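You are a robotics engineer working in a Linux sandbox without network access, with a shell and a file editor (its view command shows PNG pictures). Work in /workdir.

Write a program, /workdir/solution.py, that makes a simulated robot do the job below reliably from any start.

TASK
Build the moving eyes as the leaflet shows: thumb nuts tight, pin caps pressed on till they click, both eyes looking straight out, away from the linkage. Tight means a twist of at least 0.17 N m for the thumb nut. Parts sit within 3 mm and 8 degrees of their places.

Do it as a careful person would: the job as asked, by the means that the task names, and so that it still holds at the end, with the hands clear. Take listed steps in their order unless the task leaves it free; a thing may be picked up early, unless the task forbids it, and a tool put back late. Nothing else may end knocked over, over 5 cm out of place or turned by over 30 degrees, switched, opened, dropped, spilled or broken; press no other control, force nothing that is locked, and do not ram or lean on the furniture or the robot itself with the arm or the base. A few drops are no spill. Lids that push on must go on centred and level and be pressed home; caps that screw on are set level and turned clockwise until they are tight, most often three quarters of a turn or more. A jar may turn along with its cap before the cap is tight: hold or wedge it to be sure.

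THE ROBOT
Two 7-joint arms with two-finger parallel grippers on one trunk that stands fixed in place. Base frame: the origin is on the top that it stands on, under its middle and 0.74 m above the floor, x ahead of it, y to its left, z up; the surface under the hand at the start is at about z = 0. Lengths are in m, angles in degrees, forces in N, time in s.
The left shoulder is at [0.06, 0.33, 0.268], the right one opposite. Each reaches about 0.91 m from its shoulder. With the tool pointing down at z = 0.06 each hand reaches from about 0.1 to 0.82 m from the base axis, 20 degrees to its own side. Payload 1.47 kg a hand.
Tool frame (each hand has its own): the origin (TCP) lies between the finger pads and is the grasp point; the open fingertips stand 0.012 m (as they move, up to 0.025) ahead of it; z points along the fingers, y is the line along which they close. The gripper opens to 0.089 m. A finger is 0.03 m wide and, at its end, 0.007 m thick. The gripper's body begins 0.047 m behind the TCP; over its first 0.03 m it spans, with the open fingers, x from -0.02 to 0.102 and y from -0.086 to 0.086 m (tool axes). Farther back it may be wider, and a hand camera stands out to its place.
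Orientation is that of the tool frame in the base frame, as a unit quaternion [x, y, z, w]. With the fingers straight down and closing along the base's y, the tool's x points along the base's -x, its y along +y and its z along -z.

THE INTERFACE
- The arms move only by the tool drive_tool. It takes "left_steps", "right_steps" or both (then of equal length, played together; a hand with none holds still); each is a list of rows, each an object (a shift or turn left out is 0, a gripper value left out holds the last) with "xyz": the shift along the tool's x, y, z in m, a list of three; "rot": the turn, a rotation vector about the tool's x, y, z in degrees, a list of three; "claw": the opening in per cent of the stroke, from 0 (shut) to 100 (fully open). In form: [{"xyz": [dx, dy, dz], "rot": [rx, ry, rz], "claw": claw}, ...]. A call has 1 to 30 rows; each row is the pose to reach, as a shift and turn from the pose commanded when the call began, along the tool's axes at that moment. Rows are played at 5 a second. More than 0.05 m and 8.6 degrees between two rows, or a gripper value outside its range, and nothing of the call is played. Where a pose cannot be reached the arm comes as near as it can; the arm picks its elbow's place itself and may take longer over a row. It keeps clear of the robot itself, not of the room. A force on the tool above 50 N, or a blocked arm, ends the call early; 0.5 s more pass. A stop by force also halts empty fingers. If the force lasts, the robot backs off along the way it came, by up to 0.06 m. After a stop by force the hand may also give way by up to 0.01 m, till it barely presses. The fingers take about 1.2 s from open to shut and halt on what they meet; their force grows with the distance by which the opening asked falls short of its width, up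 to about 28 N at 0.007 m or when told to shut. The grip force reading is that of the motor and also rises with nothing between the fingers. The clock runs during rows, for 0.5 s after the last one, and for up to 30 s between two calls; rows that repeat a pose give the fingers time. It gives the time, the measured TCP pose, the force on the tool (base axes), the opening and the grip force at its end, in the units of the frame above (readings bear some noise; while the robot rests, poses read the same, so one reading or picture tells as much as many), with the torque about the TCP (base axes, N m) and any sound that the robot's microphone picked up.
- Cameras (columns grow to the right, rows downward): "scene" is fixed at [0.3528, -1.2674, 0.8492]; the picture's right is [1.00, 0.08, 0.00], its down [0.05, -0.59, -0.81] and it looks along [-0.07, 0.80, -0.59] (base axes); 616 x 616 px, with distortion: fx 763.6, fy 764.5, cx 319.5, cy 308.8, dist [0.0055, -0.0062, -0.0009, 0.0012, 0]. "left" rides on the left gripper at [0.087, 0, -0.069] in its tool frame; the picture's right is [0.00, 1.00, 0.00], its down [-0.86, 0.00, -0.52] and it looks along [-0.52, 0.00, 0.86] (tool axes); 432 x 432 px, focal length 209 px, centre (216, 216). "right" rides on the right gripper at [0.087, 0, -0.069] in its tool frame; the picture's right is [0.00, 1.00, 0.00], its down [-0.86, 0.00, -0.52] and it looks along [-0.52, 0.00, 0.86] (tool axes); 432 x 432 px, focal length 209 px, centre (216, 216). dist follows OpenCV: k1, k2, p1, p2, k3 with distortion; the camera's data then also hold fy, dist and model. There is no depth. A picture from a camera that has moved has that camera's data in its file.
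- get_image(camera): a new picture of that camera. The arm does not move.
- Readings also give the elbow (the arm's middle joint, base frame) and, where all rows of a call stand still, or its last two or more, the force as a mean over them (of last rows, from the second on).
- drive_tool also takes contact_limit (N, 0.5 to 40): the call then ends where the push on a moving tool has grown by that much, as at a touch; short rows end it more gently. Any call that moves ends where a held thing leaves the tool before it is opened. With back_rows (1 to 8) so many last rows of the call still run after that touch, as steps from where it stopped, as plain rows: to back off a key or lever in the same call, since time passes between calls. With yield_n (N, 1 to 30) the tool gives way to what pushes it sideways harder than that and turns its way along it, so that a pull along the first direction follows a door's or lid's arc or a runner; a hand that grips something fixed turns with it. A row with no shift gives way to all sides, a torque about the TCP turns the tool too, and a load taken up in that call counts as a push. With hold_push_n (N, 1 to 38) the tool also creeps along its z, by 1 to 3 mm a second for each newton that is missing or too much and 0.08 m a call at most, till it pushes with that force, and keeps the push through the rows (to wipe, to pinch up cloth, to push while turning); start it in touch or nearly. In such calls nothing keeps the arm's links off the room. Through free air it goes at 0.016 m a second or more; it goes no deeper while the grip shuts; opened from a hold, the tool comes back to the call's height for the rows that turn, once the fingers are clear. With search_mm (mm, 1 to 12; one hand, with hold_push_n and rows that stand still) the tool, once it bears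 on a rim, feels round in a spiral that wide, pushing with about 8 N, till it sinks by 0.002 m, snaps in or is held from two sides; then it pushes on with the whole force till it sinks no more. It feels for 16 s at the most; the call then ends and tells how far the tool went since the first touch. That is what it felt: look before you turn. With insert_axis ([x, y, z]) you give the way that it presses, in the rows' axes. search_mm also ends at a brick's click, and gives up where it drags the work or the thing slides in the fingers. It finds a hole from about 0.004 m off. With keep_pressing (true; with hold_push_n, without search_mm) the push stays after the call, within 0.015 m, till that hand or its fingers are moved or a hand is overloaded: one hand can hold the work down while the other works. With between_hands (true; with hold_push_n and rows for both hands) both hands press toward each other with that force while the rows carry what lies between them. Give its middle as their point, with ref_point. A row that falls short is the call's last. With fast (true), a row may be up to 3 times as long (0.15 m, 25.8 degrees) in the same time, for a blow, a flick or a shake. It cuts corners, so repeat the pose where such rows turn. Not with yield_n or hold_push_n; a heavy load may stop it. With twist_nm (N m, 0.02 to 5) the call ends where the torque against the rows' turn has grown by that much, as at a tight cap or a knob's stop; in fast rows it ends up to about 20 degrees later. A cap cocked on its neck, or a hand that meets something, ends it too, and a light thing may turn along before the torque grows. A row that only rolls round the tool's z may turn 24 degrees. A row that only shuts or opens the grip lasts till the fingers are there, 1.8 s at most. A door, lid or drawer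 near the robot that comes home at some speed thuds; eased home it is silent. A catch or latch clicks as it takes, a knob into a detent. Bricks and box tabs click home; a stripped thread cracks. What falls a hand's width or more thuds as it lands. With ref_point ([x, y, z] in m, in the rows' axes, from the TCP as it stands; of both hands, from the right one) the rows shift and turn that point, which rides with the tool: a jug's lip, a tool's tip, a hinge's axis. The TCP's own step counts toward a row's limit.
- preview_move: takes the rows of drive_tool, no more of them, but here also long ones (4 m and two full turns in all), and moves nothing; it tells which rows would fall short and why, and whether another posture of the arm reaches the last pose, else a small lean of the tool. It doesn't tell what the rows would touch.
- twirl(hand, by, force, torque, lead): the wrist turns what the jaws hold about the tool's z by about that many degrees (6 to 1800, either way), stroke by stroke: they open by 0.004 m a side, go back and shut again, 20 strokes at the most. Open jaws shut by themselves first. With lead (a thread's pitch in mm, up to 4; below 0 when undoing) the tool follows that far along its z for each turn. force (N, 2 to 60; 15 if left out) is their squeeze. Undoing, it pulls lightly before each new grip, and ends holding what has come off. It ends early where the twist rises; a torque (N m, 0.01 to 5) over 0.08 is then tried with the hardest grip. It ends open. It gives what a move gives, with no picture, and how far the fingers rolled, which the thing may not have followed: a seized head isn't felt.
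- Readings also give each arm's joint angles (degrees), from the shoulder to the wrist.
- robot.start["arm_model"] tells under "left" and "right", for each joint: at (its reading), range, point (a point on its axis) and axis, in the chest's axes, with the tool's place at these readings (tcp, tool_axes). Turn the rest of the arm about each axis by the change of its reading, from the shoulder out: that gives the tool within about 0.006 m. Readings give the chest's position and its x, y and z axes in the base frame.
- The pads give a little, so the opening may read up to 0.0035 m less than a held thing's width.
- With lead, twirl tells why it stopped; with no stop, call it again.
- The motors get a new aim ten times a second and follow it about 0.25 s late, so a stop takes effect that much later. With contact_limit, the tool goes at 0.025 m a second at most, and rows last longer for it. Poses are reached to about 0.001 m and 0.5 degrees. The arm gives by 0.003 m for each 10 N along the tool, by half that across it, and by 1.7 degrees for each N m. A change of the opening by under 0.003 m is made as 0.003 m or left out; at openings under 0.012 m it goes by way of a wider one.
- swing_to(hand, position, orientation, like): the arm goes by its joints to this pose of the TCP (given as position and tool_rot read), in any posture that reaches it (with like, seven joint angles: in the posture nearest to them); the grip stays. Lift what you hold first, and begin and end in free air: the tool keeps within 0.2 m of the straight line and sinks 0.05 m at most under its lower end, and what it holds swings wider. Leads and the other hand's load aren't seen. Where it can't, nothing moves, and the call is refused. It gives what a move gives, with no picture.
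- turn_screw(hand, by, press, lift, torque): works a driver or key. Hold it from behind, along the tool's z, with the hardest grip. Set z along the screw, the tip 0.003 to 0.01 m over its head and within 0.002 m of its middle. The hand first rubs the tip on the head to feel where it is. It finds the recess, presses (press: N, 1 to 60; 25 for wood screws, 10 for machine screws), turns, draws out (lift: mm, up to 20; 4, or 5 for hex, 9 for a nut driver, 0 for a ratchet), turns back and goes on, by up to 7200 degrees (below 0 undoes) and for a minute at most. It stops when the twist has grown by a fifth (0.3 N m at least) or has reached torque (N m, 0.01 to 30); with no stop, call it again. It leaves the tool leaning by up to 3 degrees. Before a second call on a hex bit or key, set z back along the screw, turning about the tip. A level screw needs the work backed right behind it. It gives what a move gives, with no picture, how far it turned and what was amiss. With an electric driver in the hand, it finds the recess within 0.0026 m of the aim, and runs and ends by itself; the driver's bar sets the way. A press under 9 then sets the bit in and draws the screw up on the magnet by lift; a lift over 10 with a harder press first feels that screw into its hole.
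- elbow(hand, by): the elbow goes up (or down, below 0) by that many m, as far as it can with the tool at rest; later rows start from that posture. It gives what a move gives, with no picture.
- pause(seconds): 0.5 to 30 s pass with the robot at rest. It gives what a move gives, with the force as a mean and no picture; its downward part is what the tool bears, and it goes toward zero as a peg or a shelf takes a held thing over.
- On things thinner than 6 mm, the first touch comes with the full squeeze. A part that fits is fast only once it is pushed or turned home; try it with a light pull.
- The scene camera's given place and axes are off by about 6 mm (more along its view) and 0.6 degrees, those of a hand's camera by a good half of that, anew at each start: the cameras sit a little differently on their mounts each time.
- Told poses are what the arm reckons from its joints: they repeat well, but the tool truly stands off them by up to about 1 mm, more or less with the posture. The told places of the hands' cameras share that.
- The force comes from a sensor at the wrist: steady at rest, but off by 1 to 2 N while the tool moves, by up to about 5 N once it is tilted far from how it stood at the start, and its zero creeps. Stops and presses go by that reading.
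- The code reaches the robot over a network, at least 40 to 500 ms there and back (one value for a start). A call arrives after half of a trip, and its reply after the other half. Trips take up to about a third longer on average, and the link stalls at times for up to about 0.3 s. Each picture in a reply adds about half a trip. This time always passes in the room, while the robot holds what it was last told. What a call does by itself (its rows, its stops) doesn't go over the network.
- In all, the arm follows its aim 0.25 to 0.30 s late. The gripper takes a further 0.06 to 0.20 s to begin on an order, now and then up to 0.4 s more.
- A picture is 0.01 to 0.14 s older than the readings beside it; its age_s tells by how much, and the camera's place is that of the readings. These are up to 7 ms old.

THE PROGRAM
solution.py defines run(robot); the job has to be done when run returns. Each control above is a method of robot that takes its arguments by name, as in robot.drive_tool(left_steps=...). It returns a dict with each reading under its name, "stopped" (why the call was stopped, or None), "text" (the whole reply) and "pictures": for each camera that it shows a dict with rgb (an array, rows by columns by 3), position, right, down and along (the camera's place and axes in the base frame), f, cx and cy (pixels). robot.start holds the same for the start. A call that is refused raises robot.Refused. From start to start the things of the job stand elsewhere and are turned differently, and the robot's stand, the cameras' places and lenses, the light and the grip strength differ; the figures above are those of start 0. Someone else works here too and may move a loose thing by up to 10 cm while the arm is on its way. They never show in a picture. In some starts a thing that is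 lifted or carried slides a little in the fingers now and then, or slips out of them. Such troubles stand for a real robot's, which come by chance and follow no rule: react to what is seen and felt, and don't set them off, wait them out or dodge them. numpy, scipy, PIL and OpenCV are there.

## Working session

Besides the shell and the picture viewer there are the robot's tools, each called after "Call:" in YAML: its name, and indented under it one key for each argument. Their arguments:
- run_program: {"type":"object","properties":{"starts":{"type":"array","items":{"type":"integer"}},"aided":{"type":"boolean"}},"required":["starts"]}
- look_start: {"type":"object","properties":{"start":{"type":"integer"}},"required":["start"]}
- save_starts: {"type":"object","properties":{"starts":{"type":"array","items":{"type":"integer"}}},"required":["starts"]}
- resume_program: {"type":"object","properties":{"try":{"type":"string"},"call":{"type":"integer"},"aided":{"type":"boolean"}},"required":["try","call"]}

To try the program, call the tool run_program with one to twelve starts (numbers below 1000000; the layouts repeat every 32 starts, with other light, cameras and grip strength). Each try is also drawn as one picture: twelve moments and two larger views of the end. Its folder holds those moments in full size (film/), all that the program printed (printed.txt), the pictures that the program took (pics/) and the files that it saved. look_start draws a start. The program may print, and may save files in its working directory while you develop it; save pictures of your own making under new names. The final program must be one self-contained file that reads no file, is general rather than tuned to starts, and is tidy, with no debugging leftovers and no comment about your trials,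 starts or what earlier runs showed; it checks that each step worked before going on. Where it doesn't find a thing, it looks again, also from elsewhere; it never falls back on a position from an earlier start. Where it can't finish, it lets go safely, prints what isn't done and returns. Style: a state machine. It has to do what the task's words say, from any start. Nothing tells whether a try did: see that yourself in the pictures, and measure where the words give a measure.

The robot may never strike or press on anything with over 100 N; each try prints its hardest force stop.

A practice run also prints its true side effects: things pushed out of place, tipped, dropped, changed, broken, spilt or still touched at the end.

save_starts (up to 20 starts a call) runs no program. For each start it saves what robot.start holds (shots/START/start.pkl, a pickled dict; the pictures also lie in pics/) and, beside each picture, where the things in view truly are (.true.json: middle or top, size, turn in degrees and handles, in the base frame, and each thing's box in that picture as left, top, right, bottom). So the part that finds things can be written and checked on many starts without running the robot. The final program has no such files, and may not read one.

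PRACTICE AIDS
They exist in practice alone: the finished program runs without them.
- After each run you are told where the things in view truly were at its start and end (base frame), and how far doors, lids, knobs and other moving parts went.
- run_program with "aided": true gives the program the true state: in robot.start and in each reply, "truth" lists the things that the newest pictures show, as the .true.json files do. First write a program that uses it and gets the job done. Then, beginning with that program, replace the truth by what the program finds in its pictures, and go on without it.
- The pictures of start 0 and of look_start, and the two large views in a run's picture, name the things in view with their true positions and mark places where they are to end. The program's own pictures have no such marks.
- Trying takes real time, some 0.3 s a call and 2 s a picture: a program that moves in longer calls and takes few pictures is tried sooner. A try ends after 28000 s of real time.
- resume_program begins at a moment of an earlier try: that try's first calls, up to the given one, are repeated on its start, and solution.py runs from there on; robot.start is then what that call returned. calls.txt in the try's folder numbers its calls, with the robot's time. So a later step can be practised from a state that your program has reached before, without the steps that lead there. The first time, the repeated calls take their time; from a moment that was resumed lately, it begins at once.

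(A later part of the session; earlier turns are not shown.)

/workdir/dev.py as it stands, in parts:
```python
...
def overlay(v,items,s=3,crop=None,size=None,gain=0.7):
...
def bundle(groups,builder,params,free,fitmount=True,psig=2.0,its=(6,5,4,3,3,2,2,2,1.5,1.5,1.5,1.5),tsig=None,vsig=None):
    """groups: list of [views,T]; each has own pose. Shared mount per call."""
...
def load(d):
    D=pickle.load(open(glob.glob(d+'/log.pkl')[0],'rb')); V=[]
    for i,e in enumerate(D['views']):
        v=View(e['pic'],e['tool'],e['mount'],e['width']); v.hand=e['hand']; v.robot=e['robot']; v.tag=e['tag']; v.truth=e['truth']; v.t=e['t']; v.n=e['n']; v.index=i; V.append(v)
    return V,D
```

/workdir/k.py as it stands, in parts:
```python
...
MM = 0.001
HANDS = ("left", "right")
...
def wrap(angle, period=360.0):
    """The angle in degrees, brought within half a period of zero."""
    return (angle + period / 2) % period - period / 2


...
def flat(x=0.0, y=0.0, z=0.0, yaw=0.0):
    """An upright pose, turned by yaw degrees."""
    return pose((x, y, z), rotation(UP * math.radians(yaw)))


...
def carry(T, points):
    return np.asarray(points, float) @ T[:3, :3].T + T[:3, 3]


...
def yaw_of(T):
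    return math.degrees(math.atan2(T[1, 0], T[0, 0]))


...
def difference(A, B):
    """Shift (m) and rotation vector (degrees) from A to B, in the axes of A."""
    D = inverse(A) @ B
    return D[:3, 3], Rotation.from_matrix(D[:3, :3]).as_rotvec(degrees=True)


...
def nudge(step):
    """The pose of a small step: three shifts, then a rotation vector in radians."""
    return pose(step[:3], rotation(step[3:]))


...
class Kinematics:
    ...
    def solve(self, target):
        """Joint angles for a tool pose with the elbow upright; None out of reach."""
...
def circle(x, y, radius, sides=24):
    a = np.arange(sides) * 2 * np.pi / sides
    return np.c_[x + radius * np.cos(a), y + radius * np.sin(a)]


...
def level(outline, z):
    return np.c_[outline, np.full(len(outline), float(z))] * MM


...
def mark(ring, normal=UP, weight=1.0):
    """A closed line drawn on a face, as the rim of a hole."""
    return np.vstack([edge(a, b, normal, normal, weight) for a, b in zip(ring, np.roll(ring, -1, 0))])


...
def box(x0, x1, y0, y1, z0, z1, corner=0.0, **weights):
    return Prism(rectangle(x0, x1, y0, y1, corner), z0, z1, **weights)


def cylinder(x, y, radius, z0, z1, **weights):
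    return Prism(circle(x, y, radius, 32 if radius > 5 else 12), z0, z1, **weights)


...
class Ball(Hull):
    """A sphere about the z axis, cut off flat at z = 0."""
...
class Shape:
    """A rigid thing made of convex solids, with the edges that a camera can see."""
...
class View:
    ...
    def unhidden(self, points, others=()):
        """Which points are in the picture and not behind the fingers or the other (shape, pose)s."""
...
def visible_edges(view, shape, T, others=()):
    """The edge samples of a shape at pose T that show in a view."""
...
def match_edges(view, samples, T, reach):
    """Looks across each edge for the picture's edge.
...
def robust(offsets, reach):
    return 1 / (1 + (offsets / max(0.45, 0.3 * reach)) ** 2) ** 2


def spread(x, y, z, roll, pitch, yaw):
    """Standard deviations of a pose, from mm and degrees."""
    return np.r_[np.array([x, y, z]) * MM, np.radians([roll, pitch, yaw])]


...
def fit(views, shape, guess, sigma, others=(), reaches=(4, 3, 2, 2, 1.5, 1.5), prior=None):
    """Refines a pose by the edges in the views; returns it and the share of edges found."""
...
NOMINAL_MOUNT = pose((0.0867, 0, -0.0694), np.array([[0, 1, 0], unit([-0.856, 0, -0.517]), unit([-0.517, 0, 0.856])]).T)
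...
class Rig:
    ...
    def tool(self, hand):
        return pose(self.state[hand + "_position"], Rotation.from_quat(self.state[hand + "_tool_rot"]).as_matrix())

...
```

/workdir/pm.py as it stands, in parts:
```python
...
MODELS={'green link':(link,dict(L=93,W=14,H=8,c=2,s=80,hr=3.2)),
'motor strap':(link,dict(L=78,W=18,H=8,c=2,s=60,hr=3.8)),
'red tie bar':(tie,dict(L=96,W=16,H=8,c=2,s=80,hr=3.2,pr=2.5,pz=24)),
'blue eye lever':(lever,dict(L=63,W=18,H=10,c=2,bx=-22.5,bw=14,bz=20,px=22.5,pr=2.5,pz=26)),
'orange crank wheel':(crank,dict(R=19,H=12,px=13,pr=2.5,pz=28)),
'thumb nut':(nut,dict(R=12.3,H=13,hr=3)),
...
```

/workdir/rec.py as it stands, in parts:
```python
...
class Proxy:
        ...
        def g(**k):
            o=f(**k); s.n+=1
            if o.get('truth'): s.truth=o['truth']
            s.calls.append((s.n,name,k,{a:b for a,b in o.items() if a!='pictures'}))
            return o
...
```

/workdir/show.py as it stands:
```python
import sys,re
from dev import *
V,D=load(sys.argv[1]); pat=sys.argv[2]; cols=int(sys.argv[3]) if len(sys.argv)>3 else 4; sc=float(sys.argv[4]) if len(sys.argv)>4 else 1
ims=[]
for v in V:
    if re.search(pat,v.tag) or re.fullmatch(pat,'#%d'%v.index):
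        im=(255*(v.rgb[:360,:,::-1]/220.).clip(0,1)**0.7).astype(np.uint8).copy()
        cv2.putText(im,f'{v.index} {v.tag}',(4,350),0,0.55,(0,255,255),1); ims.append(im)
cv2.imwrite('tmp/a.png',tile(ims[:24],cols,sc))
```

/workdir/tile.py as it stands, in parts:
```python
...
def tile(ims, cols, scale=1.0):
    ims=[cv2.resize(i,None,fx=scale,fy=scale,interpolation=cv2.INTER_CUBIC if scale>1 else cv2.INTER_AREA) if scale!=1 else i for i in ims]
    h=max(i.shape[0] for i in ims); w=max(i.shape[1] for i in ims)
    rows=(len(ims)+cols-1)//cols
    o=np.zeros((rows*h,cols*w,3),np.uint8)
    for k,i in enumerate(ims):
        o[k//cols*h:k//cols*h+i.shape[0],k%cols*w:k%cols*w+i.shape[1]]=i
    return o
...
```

Call:
resume_program:
  try: "runs/016_start18"
  call: 298
  aided: true

```text
start 18: the program ran to its end; ended at 785 s after 135 calls; force stops 0; side effects: none; picture: runs/017_start18/film.png
truly, at the start (base frame, m): eye drive plate middle [0.35, -0.144, 0.024], turned -45.0 degrees; white spacer middle [0.259, -0.016, 0.009], turned 125.0 degrees; blue eye lever middle [0.19, -0.046, 0.013], turned 138.0 degrees; eyeball middle [0.216, 0.053, 0.017], turned 71.0 degrees; white spacer middle [0.28, 0.103, 0.009], turned 110.0 degrees; blue eye lever middle [0.214, 0.141, 0.013], turned 144.0 degrees; eyeball middle [0.146, -0.079, 0.017], turned 107.0 degrees; gear motor middle [0.323, -0.322, 0.017], turned -105.0 degrees; motor strap middle [0.387, -0.466, 0.004], turned 133.0 degrees; orange crank wheel middle [0.53, -0.24, 0.014], turned 34.0 degrees; red tie bar middle [0.109, -0.011, 0.012], turned -150.0 degrees; green link middle [0.646, -0.241, 0.004], turned -82.0 degrees; thumb nut middle [0.464, -0.372, 0.007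], turned 149.0 degrees; thumb nut middle [0.458, -0.063, 0.007], turned 77.0 degrees; pin cap middle [0.498, -0.1, 0.007], turned -51.0 degrees; pin cap middle [0.393, -0.006, 0.007], turned 83.0 degrees
truly, at the end (base frame, m): eye drive plate middle [0.35, -0.146, 0.024], turned -46.0 degrees; white spacer middle [0.259, -0.134, 0.018], turned 103.0 degrees; blue eye lever middle [0.275, -0.118, 0.04], turned 44.0 degrees; eyeball middle [0.259, -0.134, 0.054], turned -46.0 degrees; white spacer middle [0.315, -0.191, 0.018], turned 102.0 degrees; blue eye lever middle [0.331, -0.175, 0.04], turned 44.0 degrees; eyeball middle [0.314, -0.191, 0.054], turned -46.0 degrees; gear motor middle [0.421, -0.162, 0.026], turned -46.0 degrees; motor strap middle [0.437, -0.18, 0.038], turned -136.0 degrees; orange crank wheel middle [0.404, -0.145, 0.047], turned -43.0 degrees; red tie bar middle [0.319, -0.131, 0.049], turned 134.0 degrees; green link middle [0.357, -0.143, 0.049], turned -17.0 degrees; thumb nut middle [0.416, -0.201, 0.044], turned -158.0 degrees; thumb nut middle [0.458, -0.063, 0.007], turned 77.0 degrees; pin cap middle [0.291, -0.102, 0.052], turned -68.0 degrees; pin cap middle [0.347, -0.16, 0.052], turned 89.0 degrees
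714.5
   tip10 d [ 0.1  0.  -0.6] F [0.2, -0.2, 0.2] M [-0.01, 0.04, -0.01] w 0.0 7 (left hand): the force on the tool changed by as much as w |  t 716.5
   tip16 d [ 0.1  0.1 -0.5] F [0.2, 0.1, -0.2] M [-0.04, 0.02, -0.02] w 0.0 10 (left hand): the force on the tool changed by as much as  |  t 719.1
   tip22 d [ 0.2  0.  -0.6] F [0.2, 0.0, 0.1] M [0.0, 0.02, -0.01] w 0.0 12 (left hand): the force on the tool changed by as much as  |  t 722.1
   tip30 d [ 0.3 -0.1 -0.6] F [0.3, 0.2, -0.1] M [-0.01, 0.05, -0.03] w 0.0 16 (left hand): the force on the tool changed by as much as  |  t 725.9
   tip38 d [ 0.2 -0.3 -0.6] F [0.2, 0.4, 0.4] M [-0.01, 0.04, -0.01] w 0.0 20 (left hand): the force on the tool changed by as much as  |  t 730.6
   END [ 0.  -0.9  0. ] -1.0 0 [0.037, 0.07]
16 eyeball left call 101
   grip d [-0.1  0.1 -0. ] F [0.1, 0.2, 0.2] M [-0.02, 0.04, 0.0] w 0.0396  |  t 741.7
   hover truth err [-0.6  0.6  0. ] 0.0 0 ([0.35, -0.146, 0.024], -46.0)
   down d [-0.2 -0.8  8.7] F [-0.2, 0.6, -0.3] M [-0.01, 0.0, -0.01] w 0.0396 4 (left hand): the force on the tool changed by as much as w |  t 753.2
   search d [-0.   0.4 -0.4] F [0.1, 0.5, 0.1] M [-0.04, 0.03, -0.01] w 0.0396 5 (left hand): it sank and bears again, or is held from two  | the left tool went since the first touch: [0.0002, 0.0012, -0.0094] t 756.7
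   press d [-0.   0.4 -0.4] F [-0.1, 0.9, 0.4] M [0.01, 0.05, -0.01] w 0.0396 9 (left hand): the force on the tool changed by as much as w |  t 759.2
   open d [-0.   0.4 -0.5] F [0.2, 0.2, -0.3] M [-0.02, 0.05, -0.01] w 0.0481  |  t 760.2
   tip4 d [-0.6 -0.2 -0.7] F [0.0, 0.3, -0.1] M [0.01, 0.03, -0.01] w 0.0 12 (left hand): the force on the tool changed by as much as  |  t 766.3
   tip10 d [-0.5 -0.4 -0.7] F [0.1, 0.6, 0.3] M [-0.01, 0.05, -0.02] w 0.0 6 (left hand): the force on the tool changed by as much as w |  t 768.2
   tip16 d [-0.3 -0.6 -0.7] F [0.0, 0.5, 0.4] M [0.01, 0.06, -0.01] w 0.0 10 (left hand): the force on the tool changed by as much as  |  t 770.9
   tip22 d [-0.3 -0.5 -0.7] F [-0.3, 0.7, 0.6] M [0.0, -0.01, -0.01] w 0.0 14 (left hand): the force on the tool changed by as much as  |  t 774.2
   tip30 d [-0.2 -0.4 -0.7] F [0.5, 0.3, 0.4] M [0.0, 0.06, -0.02] w 0.0 17 (left hand): the force on the tool changed by as much as  |  t 778.3
   tip38 d [-0.2 -0.4 -0.7] F [0.4, 0.4, 0.9] M [0.0, 0.05, -0.03] w 0.0 22 (left hand): the force on the tool changed by as much as  |  t 783.2
   END [-0.6 -0.4  0. ] 0.0 0 [0.037, 0.07]
```

```bash
cd /workdir && sed -e 's/M \[[^]]*\]//' -e 's/(left hand): the force on the tool changed by as much as w*//' -e 's/(right hand): the force on the tool changed by as much as//' runs/017_start18/printed.txt | cut -c1-200 | head -48; python3 show.py runs/017_start18 '^(15|16):(above|at|hover|after)|1[234]:(above|after|tip)' 4 1
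```

```text
12 pin cap left call 2
   grip d [-0.6 -0.2  0.1] F [0.1, 0.2, -0.4]  w 0.014  |  t 593.0
   hover truth err [ 0.1 -0.6 -1. ] 0.0 0 ([0.35, -0.146, 0.024], -46.0)
   down d [0.4 0.3 1.9] F [-0.1, 0.7, 0.5]  w 0.014 6  |  t 602.4
   open d [0.4 0.2 2. ] F [0.0, 0.3, 0.3]  w 0.0216  |  t 604.1
   tip4 d [-0.1 -0.5  1.7] F [-0.1, 0.5, 0.6]  w 0.0 11  |  t 609.5
   tip10 d [-0.1 -0.3  1.7] F [0.0, 0.4, 1.4]  w 0.0 8  |  t 611.7
   tip16 d [ 0.7 -1.   1.6] F [0.0, 0.2, 2.5]  w 0.0 13  |  t 614.9
   tip22 d [ 1.5 -2.6  0.5] F [-1.0, 1.6, 2.8]  w 0.0 17  | heard: snap t 619.0
   tip30 d [ 3.5 -5.3  0.6] F [-0.9, 1.4, 3.6]  w 0.0 20  |  t 623.7
   tip38 d [ 6.2 -9.6  0.9] F [-0.8, 1.8, 4.0]  w 0.0 24  |  t 629.4
   END [ 1.1 -1.6  1. ] 11.0 0 [0.046, 0.059]
13 pin cap right call 32
   grip d [ 0.2 -0.1 -0.4] F [0.9, -0.4, 0.4]  w 0.014  |  t 640.5
   hover truth err [ 0.8 -0.4  0. ] 0.0 0 ([0.35, -0.146, 0.024], -46.0)
   down d [0.7 0.1 6.7] F [0.9, -0.5, 0.2]  w 0.014 4   |  t 652.6
   search d [0.6 0.8 1.4] F [0.3, -0.7, 1.9]  w 0.014 5 (right hand): it sank and bears again, or is held from two | the right tool went since the first touch: [-0.0007, 0.0003, -0.0047] t 655.3
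   open d [0.6 0.7 1.3] F [0.9, -0.5, 0.5]  w 0.0216  |  t 656.5
   tip4 d [0.2 0.2 1.4] F [0.7, -0.6, 1.3]  w 0.0 10  |  t 661.7
   tip10 d [0.7 0.8 1.3] F [0.8, -0.4, 1.8]  w 0.0 6   |  t 663.4
   tip16 d [1.  1.3 1.2] F [0.9, -0.6, 2.7]  w 0.0 9   |  t 665.8
   tip22 d [ 1.3  1.3 -0. ] F [0.1, -0.9, 3.8]  w 0.0 12  | heard: snap t 668.9
   tip30 d [ 2.6  2.1 -0.1] F [-0.2, -1.5, 4.9]  w 0.0 14  |  t 672.4
   tip38 d [ 3.1  2.8 -0. ] F [-1.2, -1.7, 6.0]  w 0.0 16  |  t 676.2
   END [ 27.8 -28.4  -7. ] 74.0 0 [0.046, 0.059]
14 pin cap NO OPTION
15 eyeball left call 66
   grip d [ 0.2  0.5 -0. ] F [0.1, 0.3, 0.2]  w 0.0396  |  t 686.2
   hover truth err [0.  1.1 0. ] -1.0 0 ([0.35, -0.146, 0.024], -46.0)
   down d [-0.1 -0.7 -0.2] F [0.0, 0.6, -0.1]  w 0.0396 7  |  t 704.7
   press d [-0.1 -0.9 -0.2] F [-0.1, 0.5, 0.2]  w 0.0396 9  |  t 707.2
   open d [-0.1 -0.8 -0.2] F [-0.1, 0.3, -0.4]  w 0.0481  |  t 708.4
   tip4 d [ 0.1  0.  -0.6] F [0.0, 0.1, 0.4]  w 0.0 12  |  t 714.5
   tip10 d [ 0.1  0.  -0.6] F [0.2, -0.2, 0.2]  w 0.0 7  |  t 716.5
   tip16 d [ 0.1  0.1 -0.5] F [0.2, 0.1, -0.2]  w 0.0 10  |  t 719.1
   tip22 d [ 0.2  0.  -0.6] F [0.2, 0.0, 0.1]  w 0.0 12  |  t 722.1
   tip30 d [ 0.3 -0.1 -0.6] F [0.3, 0.2, -0.1]  w 0.0 16  |  t 725.9
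   tip38 d [ 0.2 -0.3 -0.6] F [0.2, 0.4, 0.4]  w 0.0 20  |  t 730.6
   END [ 0.  -0.9  0. ] -1.0 0 [0.037, 0.07]
16 eyeball left call 101
   grip d [-0.1  0.1 -0. ] F [0.1, 0.2, 0.2]  w 0.0396  |  t 741.7
   hover truth err [-0.6  0.6  0. ] 0.0 0 ([0.35, -0.146, 0.024], -46.0)
   down d [-0.2 -0.8  8.7] F [-0.2, 0.6, -0.3]  w 0.0396 4  |  t 753.2
   search d [-0.   0.4 -0.4] F [0.1, 0.5, 0.1]  w 0.0396 5 (left hand): it sank and bears again, or is held from two  | the left tool went since the first touch: [0.0002, 0.0012, -0.0094] t 756.7
   press d [-0.   0.4 -0.4] F [-0.1, 0.9, 0.4]  w 0.0396 9  |  t 759.2
   open d [-0.   0.4 -0.5] F [0.2, 0.2, -0.3]  w 0.0481  |  t 760.2
   tip4 d [-0.6 -0.2 -0.7] F [0.0, 0.3, -0.1]  w 0.0 12  |  t 766.3
   tip10 d [-0.5 -0.4 -0.7] F [0.1, 0.6, 0.3]  w 0.0 6  |  t 768.2
```

View /workdir/tmp/a.png

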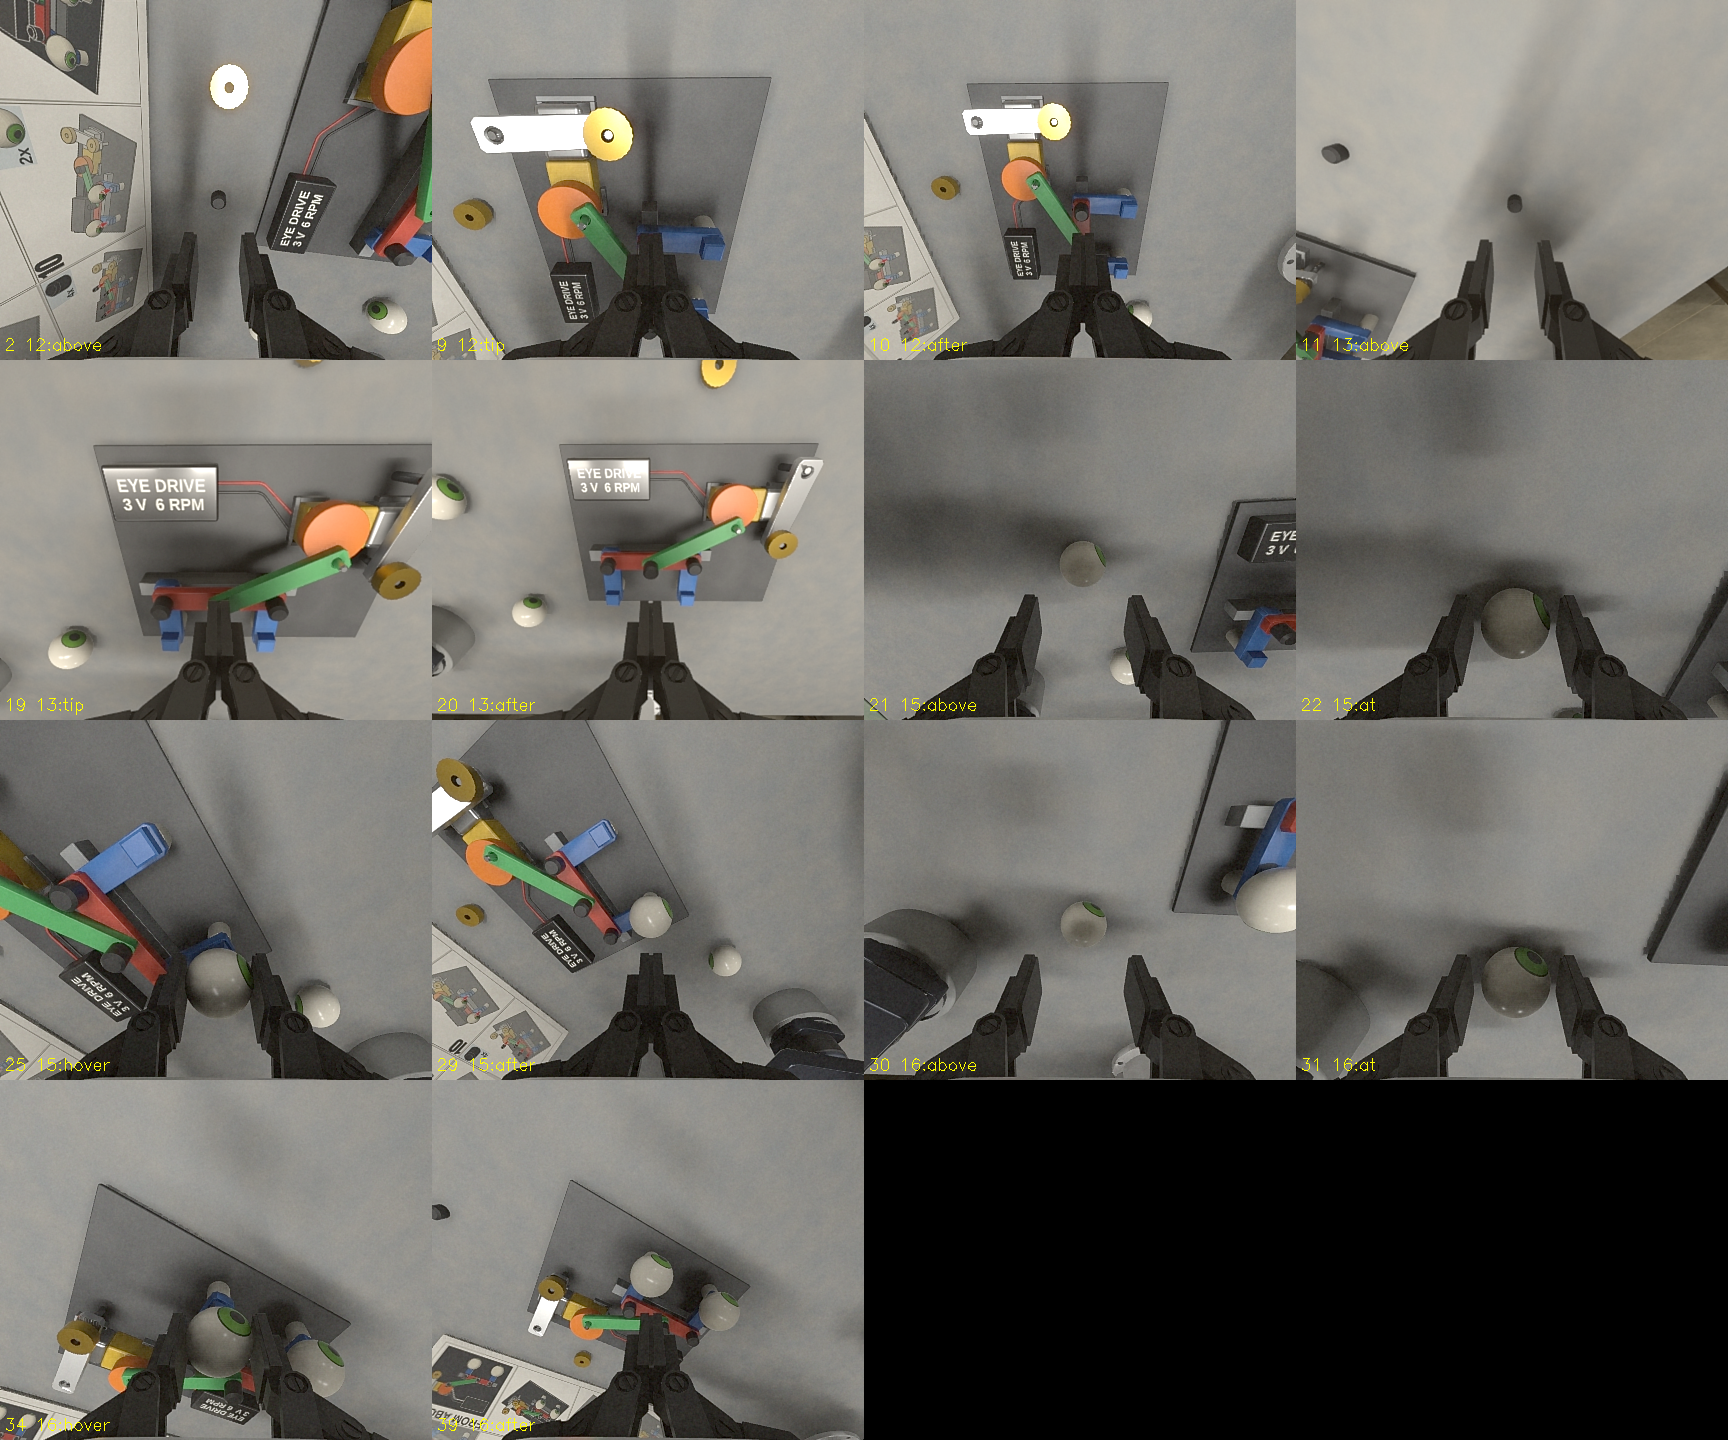

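```bash
cd /workdir && cat m1.py | head -20 && cat > m3.py <<'E'
from pm import *
def plate(L,W,t,rx0,rx1,ry0,ry1,rz,cx0,cx1,cy0,cy1,cw,cl0,cl1,cz,p0,p1,py,pz,sx,s0,s1,sz,bx0,bx1,by0,by1,bz):
    T=9
    S=[box(-L/2,L/2,-W/2,W/2,T-t,T,foot=0.3,side=0.3),box(rx0,rx1,ry0,ry1,T,rz),box(bx0,bx1,by0,by1,T,bz,top=.5,side=.3,foot=.3)]
    for a,b,c,d in ((cx0,cx0+cw,cy0,cy1),(cx0,cx0+cl0,cy0,cy0+cw),(cx0,cx0+cl0,cy1-cw,cy1),(cx1-cw,cx1,cy0,cy1),(cx1-cl1,cx1,cy0,cy0+cw),(cx1-cl1,cx1,cy1-cw,cy1)):
        S.append(box(a,b,c,d,T,cz,top=.6,side=.3,foot=.3))
    S+=[cylinder(x,y,3,T,z,top=.5,foot=.3) for x,y,z in ((p0,py,pz),(p1,py,pz),(sx,s0,sz),(sx,s1,sz))]
    return Shape(S)
PP=dict(L=225,W=173,t=5,rx0=-95.3,rx1=30.4,ry0=-18.45,ry1=-6.6,rz=27,cx0=20,cx1=103,cy0=21,cy1=56,cw=2.9,cl0=22.8,cl1=26.5,cz=16.3,p0=-72.5,p1=7.5,py=-56.5,pz=44,sx=85.5,s0=8.5,s1=68.5,sz=47,bx0=-104.6,bx1=-32.9,by0=43.8,by1=79.4,bz=27)
OFF={'orange crank wheel':-90,'eyeball':-90}
def tpose(t): return flat(t['centre'][0],t['centre'][1],t['foot_top_z'][0],t['yaw']+OFF.get(t['name'],0))
def occl(v,skip=None):
    o=[]
    for t in v.truth:
        if t['name'] in MODELS and t is not skip:
            s=np.array(t['size'])*500+1; o.append((Shape([box(-s[0],s[0],-s[1],s[1],0,2*s[2]-1,spacing=1)]),flat(t['centre'][0],t['centre'][1],t['foot_top_z'][0],t['yaw'])))
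    return o
if __name__=='__main__':
    V=sum([load(f'runs/{d}_start18')[0] for d in ('015','016','017')],[])
    M={}
    for h in HANDS:
        U=[v for v in V if v.hand==h and any('plate' in t['name'] and t['yaw']==-46 for t in v.truth) and re.search('high|after',v.tag)] if (re:=__import__('re')) else 0
        P0=flat(0.35,-0.146,0,-46); print(h,len(U))
        sh=plate(**PP); OC=[occl(v) for v in U]
        for v in U: v.mount=NOMINAL_MOUNT
        T=P0.copy()
        for reach in (9,8,7,6,5,4,3,3,2,2,1.5,1.5,1.5):
            A=np.diag(1/np.r_[spread(3,3,.01,.01,.01,3),spread(4,4,4,1,1,1)]**2); b=np.zeros(12); st=[]
            for v,o in zip(U,OC):
                S=visible_edges(v,sh,T,o); r,Js,Jc,w,c=match_edges(v,S,T,reach); J=np.c_[Js,Jc]; ww=w*c*robust(r,reach)
                A+=(J.T*ww)@J; b+=(J.T*ww)@r; st.append((w*c*np.exp(-(r/1.2)**2)).sum()/w.sum())
            d=np.linalg.solve(A,b); T=T@nudge(d[:6])
            for v in U: v.mount=v.mount@nudge(d[6:])
        print(T[:3,3]*1000,yaw_of(T),U[0].mount[:3,3]*1000,difference(NOMINAL_MOUNT,U[0].mount)[1],np.round(st,2))
        M[h]=U[0].mount
        for v,o in zip(U,OC):
            T6,s=fit([v],sh,T,spread(3,3,3,1,1,3),o); T3,s3=fit([v],sh,T,spread(3,3,.01,.01,.01,3),o)
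            print(v.tag,(T6[:3,3]-T[:3,3])*1000,difference(T,T6)[1],round(s,2),'|',(T3[:3,3]-T[:3,3])[:2]*1000,round(s3,2))
    pickle.dump(M,open('tmp/mount18.pkl','wb'))
E
python3 m3.py
```

```text
from dev import *
import sys
L=pickle.load(open('runs/008_start13/log.pkl','rb'))
def plate(hx,hy,t,rx0,rx1,ry0,ry1,rz,cx0,cx1,cy0,cy1,cw,cl,cl2,cz,px0,px1,py,pr,pz,sx,sy0,sy1,sr,sz,bx0,bx1,by0,by1,bz):
    S=[box(-hx,hx,-hy,hy,0,t),box(rx0,rx1,ry0,ry1,t,rz,foot=0.3),box(bx0,bx1,by0,by1,t,bz,top=0.3,side=0.3,foot=0.3)]
    S+=[box(cx0,cx0+cw,cy0,cy1,t,cz,foot=0.2),box(cx1-cw,cx1,cy0,cy1,t,cz,foot=0.2)]
    for y0,y1 in ((cy0,cy0+cw),(cy1-cw,cy1)):
        S+=[box(cx0+cw,cx0+cl,y0,y1,t,cz,foot=0.2),box(cx1-cl2,cx1-cw,y0,y1,t,cz,foot=0.2)]
    S+=[cylinder(x,py,pr,t,pz) for x in (px0,px1)]+[cylinder(sx,y,sr,t,sz) for y in (sy0,sy1)]
    return Shape(S)
P=dict(hx=112.5,hy=86.5,t=8,rx0=-95.3,rx1=30.4,ry0=-18.5,ry1=-6.6,rz=26,cx0=21.2,cx1=103.7,cy0=21.3,cy1=56,cw=3,cl=21,cl2=25,cz=16,px0=-72.5,px1=7.7,py=-56.6,pr=2.8,pz=41.5,sx=86,sy0=8.7,sy1=68.8,sr=3,sz=47,bx0=-104.5,bx1=-32.6,by0=44,by1=79,bz=25)
M=pickle.load(open('tmp/mount13r.pkl','rb'))
V=[mkview(e,raised(M,0.0005)) for e in L if e['tag']=='plate']
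g=[V,flat(0.34545,-0.14925,0,-90)]
P=bundle([g],plate,P,[k for k in P if k!='t'],its=(3,3,3,2,2,2,2,1.5,1.5,1.5,1.5,1.5),tsig=spread(10,10,0.01,0.3,0.3,10))
print(g[1][:3,3]*1000,yaw_of(g[1]),tilt_of(g[1]),V[0].mount[:3,3]*1000,difference(MOUNT0,V[0].mount)[1])
sh=plate(**P)
Ms=Shape(sh.solids[3:9]+sh.solids[11:]); Ps=Shape(sh.solids[9:10])
ims=[overlay(V[i],[(Ms,g[1])],crop='auto',size=560) for i in (7,9,10)]+[overlay(V[i],[(Ps,g[1])],crop='auto',size=280) for i in (15,16,17,18)]
cv2.imwrite('tmp/a.png',np.vstack([tile(ims[:3],3),tile(ims[3:]+ims[3:5],6)]))
left 15
[ 349.598 -145.775   -0.   ] -45.83520249717875 [ 86.345   0.51  -74.575] [-0.272 -0.792 -0.086] [0.69 0.7  0.82 0.8  0.81 0.81 0.74 0.76 0.56 0.85 0.85 0.72 0.71 0.77 0.8 ]
4:high [ 0.279  0.188 -1.521] [0.459 0.683 0.075] 0.81 | [-0.29  -0.726] 0.82
4:after [ 0.032  0.285 -1.176] [0.384 0.697 0.19 ] 0.81 | [-0.458 -0.521] 0.84
5:high [-0.164 -0.322  0.315] [ 0.118  0.056 -0.193] 0.88 | [-0.122 -0.311] 0.87
5:after [-0.231 -0.341  0.107] [ 0.175  0.146 -0.151] 0.83 | [-0.27 -0.35] 0.85
6:high [ 0.007  0.288 -0.324] [ 0.145 -0.377 -0.302] 0.84 | [-0.034  0.116] 0.83
6:after [ 0.041  0.081 -0.439] [ 0.171 -0.452 -0.352] 0.86 | [-0.039 -0.139] 0.85
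9:high [-0.502  0.027 -0.573] [ 0.053  0.124 -0.07 ] 0.82 | [-0.217  0.013] 0.78
9:after [-0.48   0.107 -0.732] [ 0.223  0.158 -0.081] 0.82 | [-0.003  0.026] 0.77
11:high [-0.836 -0.193 -0.806] [-0.218  0.016 -0.048] 0.81 | [-0.464 -0.269] 0.72
12:high [ 0.03  -0.11  -0.202] [ 0.138  0.206 -0.125] 0.87 | [ 0.115 -0.01 ] 0.86
12:after [-0.154  0.011 -0.161] [ 0.227  0.139 -0.113] 0.87 | [-0.077  0.08 ] 0.87
15:high [-0.172  0.245 -0.163] [-0.256  0.454  0.291] 0.75 | [-0.16   0.199] 0.73
15:after [ 0.015 -0.019 -0.16 ] [-0.429  0.421  0.315] 0.77 | [-0.215  0.135] 0.75
16:high [0.101 0.278 0.793] [1.015 0.119 0.287] 0.82 | [-0.047  0.012] 0.79
16:after [-0.31  -0.354  0.421] [ 0.429 -0.048 -0.164] 0.84 | [-0.329 -0.486] 0.82
right 11
[ 348.744 -145.663   -0.001] -45.57598901675358 [ 90.286  -1.222 -74.494] [-0.312 -0.206 -0.417] [0.79 0.74 0.82 0.81 0.78 0.76 0.72 0.86 0.86 0.81 0.74]
2:after [ 0.505 -0.533  0.025] [ 0.026  0.21  -0.045] 0.81 | [ 0.613 -0.637] 0.8
3:high [-0.433 -0.209 -0.069] [ 0.281  0.11  -0.092] 0.79 | [-0.525 -0.306] 0.78
3:after [-0.38  -0.121  0.135] [-0.023  0.155 -0.108] 0.86 | [-0.352 -0.255] 0.86
7:high [-0.02   0.019  0.017] [ 0.046 -0.068 -0.043] 0.8 | [ 0.028 -0.018] 0.8
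7:after [ 0.014 -0.17   0.039] [-0.035  0.027 -0.008] 0.79 | [-0.007 -0.151] 0.79
8:high [0.344 0.578 0.229] [-0.009 -0.15   0.028] 0.8 | [0.33  0.519] 0.8
8:after [0.343 0.768 0.288] [-0.073 -0.112  0.003] 0.79 | [0.322 0.697] 0.79
10:high [ 0.004 -0.023 -0.117] [-0.039 -0.141  0.005] 0.86 | [-0.005 -0.044] 0.85
10:after [ 0.058  0.006 -0.074] [-0.056 -0.13   0.001] 0.86 | [ 0.05  -0.016] 0.86
13:high [ 0.138 -0.092  0.127] [-0.008  0.052  0.013] 0.82 | [ 0.101 -0.055] 0.81
13:after [ 0.256  0.261 -0.193] [0.08  0.063 0.031] 0.79 | [0.241 0.279] 0.78
```

```bash
cd /workdir && cat > m4.py <<'E'
from m3 import *
import re
V=sum([load(f'runs/{d}_start18')[0] for d in ('015','016','017')],[])
M=pickle.load(open('tmp/mount18.pkl','rb'))
for v in V: v.mount=M[v.hand]
names='gear motor,motor strap,thumb nut,thumb nut,white spacer,white spacer,blue eye lever,blue eye lever,orange crank wheel,red tie bar,green link,pin cap,pin cap,pin cap,pin cap,eyeball,eyeball'.split(',')
ims=[]
for i,n in enumerate(names):
    U=[v for v in V if v.tag in (f'{i}:above',f'{i}:at')][-2:]
    if len(U)<2 or i==3: continue
    c=[t for v in U for t in v.truth if t['name']==n and np.linalg.norm(np.array(t['centre'][:2])-U[1].tool[:2,3])<0.02]
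    if not c: continue
    t=c[0]; b,P=MODELS[n]; sh=b(**P)
    T,s=fit(U,sh,tpose(t),spread(3,3,3,.01,.01,5),reaches=(5,4,3,3,2,2,1.5,1.5))
    print(i,n,U[0].hand,((T[:3,3]-tpose(t)[:3,3])*1000).round(2),round(wrap(yaw_of(T)-yaw_of(tpose(t))),1),round(s,2))
    ims+=[overlay(v,[(sh,T)],crop='auto',size=220) for v in U]
cv2.imwrite('tmp/a.png',tile(ims,8))
E
python3 m4.py
```

```text
0 gear motor left [-0.06  1.45 -2.16] -0.6 0.71
1 motor strap right [-1.11  1.73 -1.31] 0.0 0.81
2 thumb nut right [0.17 0.57 1.31] -0.0 0.71
4 white spacer left [-0.74 -0.29 -0.37] -0.0 0.82
5 white spacer left [-0.41  0.06 -0.12] 0.1 0.77
6 blue eye lever left [ 0.06 -0.47 -0.57] -0.0 0.75
7 blue eye lever right [-0.64 -0.85 -0.67] 0.1 0.76
8 orange crank wheel right [-0.05  0.   -0.13] -0.5 0.84
9 red tie bar left [ 0.2  -0.32 -0.26] -0.7 0.8
10 green link right [-1.07  0.95 -0.1 ] -0.1 0.82
11 pin cap left [-0.81  0.01 -1.44] -0.0 0.75
12 pin cap left [-0.97 -0.01 -1.74] 0.1 0.81
13 pin cap right [-1.7   0.63 -1.04] -0.2 0.7
15 eyeball left [-0.   -0.64  0.77] 3.3 0.83
16 eyeball left [ 0.24 -0.94  0.37] 3.9 0.76
```

View /workdir/tmp/a.png

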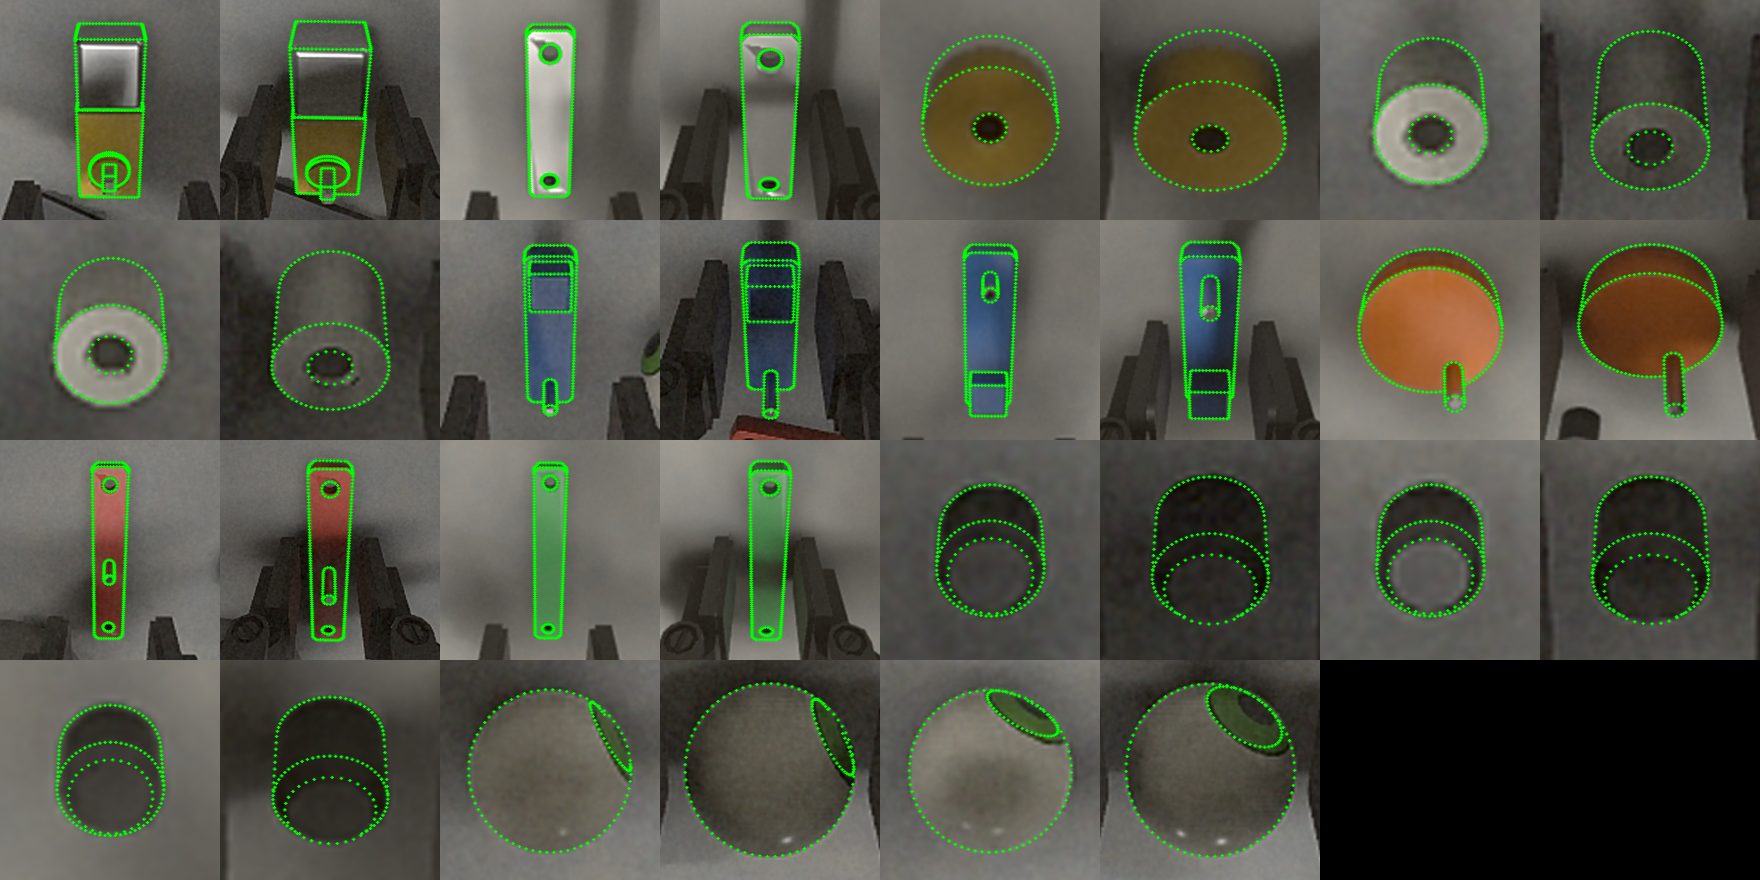

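```bash
cd /workdir && cat > m5.py <<'E'
from m3 import *
import re,sys
V=sum([load(f'runs/{d}_start18')[0] for d in ('015','016','017')],[])
M=pickle.load(open('tmp/mount18.pkl','rb'))
for v in V: v.mount=M[v.hand]
def ring(x,r,zc,w=1.0):
    a=np.arange(24)*np.pi/12
    return mark(np.c_[np.full(24,x),r*np.cos(a),zc+r*np.sin(a)]*MM,np.array([1.,0,0]),w)
def eye2(R,zc,ir,ix,pr,px): return Shape([Ball(zc,R)],[ring(ix,ir,zc),ring(px,pr,zc)])
def nut2(R,H,z0,hr): return Shape([cylinder(0,0,R,z0,H)],[mark(level(circle(0,0,hr,16),H))])
def motor2(x0,x1,x2,W,W2,H,H2,sx,sl,sw,sz,dr,dz):
    return Shape([box(x0,x1,-W/2,W/2,0,H),box(x1,x2,-W2/2,W2/2,0,H2,2,top=.5,side=.5),cylinder(sx,0,dr,H,dz,top=.3,side=0,foot=.1),box(sx-sl/2,sx+sl/2,-sw/2,sw/2,dz,sz,foot=.3)])
MODELS['eyeball']=(eye2,dict(R=20,zc=14,ir=10.5,ix=17.4,pr=4.8,px=19.7))
MODELS['thumb nut']=(nut2,dict(R=12.4,H=13.3,z0=4,hr=2.8))
MODELS['gear motor']=(motor2,dict(x0=-38,x1=8,x2=38,W=28,W2=26,H=22,H2=21,sx=-24,sl=8,sw=6,sz=33,dr=8,dz=24))
ims=[]
for n in MODELS:
    if len(sys.argv)>1 and not re.search(sys.argv[1],n): continue
    b,P=MODELS[n]; sh=b(**P); G={}
    for v in V:
        if re.search('held|down|search|press|twirl|open',v.tag): continue
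        for t in v.truth:
            if t['name']==n and (t['foot_top_z'][0]<0.002 or (n=='gear motor' and v.tag.startswith('1:h')) or (n in('eyeball','orange crank wheel') and 'after' in v.tag)) and np.linalg.norm(v.eye-t['centre'])<0.2 and v.unhidden(carry(tpose(t),sh.corners)).mean()>0.8:
                T,s=fit([v],sh,tpose(t),spread(2,2,.01,.01,.01,1),reaches=(4,3,2,2))
                if s>0.5: G.setdefault(v.index,None); G[(v.tag,tuple(t['centre']))]=[[v],T,occl(v,t)]
    G=[g for g in G.values() if g]
    print(n,len(G))
    P=bundle(G,b,P,list(P),fitmount=False,tsig=spread(1.5,1.5,.1,.01,.01,0.5),its=(3,3,3,2,2,2,1.5,1.5,1.5))
    if n in('eyeball','thumb nut','gear motor','pin cap'):
        G.sort(key=lambda g:np.linalg.norm(g[0][0].eye-g[1][:3,3]))
        ims+=[overlay(g[0][0],[(b(**P),g[1])],crop='auto',size=290) for g in (G[:6]+G[:6])[:6]]
cv2.imwrite('tmp/a.png',tile(ims,6))
E
python3 m5.py
```

```text
green link 2
L=93.06(0.72) W=13.89(0.17) H=7.68(0.57) c=2.18(0.36) s=80.11(0.62) hr=2.95(0.17)
rms,support [0.386 0.854]
motor strap 2
L=77.71(0.77) W=17.81(0.18) H=7.75(0.54) c=1.62(0.80) s=60.96(0.66) hr=3.56(0.19)
rms,support [0.528 0.798]
red tie bar 2
L=96.48(0.69) W=15.85(0.17) H=7.93(0.59) c=2.37(0.31) s=79.88(0.69) hr=3.32(0.24) pr=2.46(0.16) pz=23.34(0.61)
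rms,support [0.398 0.863]
blue eye lever 6
L=63.47(0.36) W=17.96(0.11) H=9.55(0.26) c=2.68(0.24) bx=-22.73(0.15) bw=14.12(0.13) bz=18.59(0.27) px=22.77(0.23) pr=2.44(0.09) pz=24.82(0.33)
rms,support [0.413 0.833]
orange crank wheel 12
R=18.98(0.05) H=11.54(0.22) px=13.12(0.15) pr=2.41(0.07) pz=27.23(0.34)
rms,support [0.37  0.888]
thumb nut 14
R=12.45(0.05) H=13.16(0.44) z0=4.65(0.53) hr=3.04(0.07)
rms,support [0.339 0.883]
white spacer 4
R=9.08(0.09) H=17.93(0.39) hr=3.92(0.19)
rms,support [0.42  0.821]
pin cap 20
R=6.90(0.04) H=10.77(0.23) r2=5.11(0.04) H2=12.93(0.22)
rms,support [0.32  0.863]
eyeball 10
R=20.07(0.09) zc=14.64(0.44) ir=10.90(0.12) ix=17.14(0.11) pr=4.65(0.16) px=19.86(0.14)
rms,support [0.369 0.87 ]
gear motor 4
x0=-38.16(0.68) x1=7.71(0.63) x2=37.87(0.67) W=27.42(0.22) W2=26.42(0.35) H=21.72(0.46) H2=20.30(0.53) sx=-24.34(0.67) sl=7.54(0.45) sw=5.31(0.29) sz=32.03(0.46) dr=8.70(0.27) dz=24.12(0.63)
rms,support [0.551 0.769]
```

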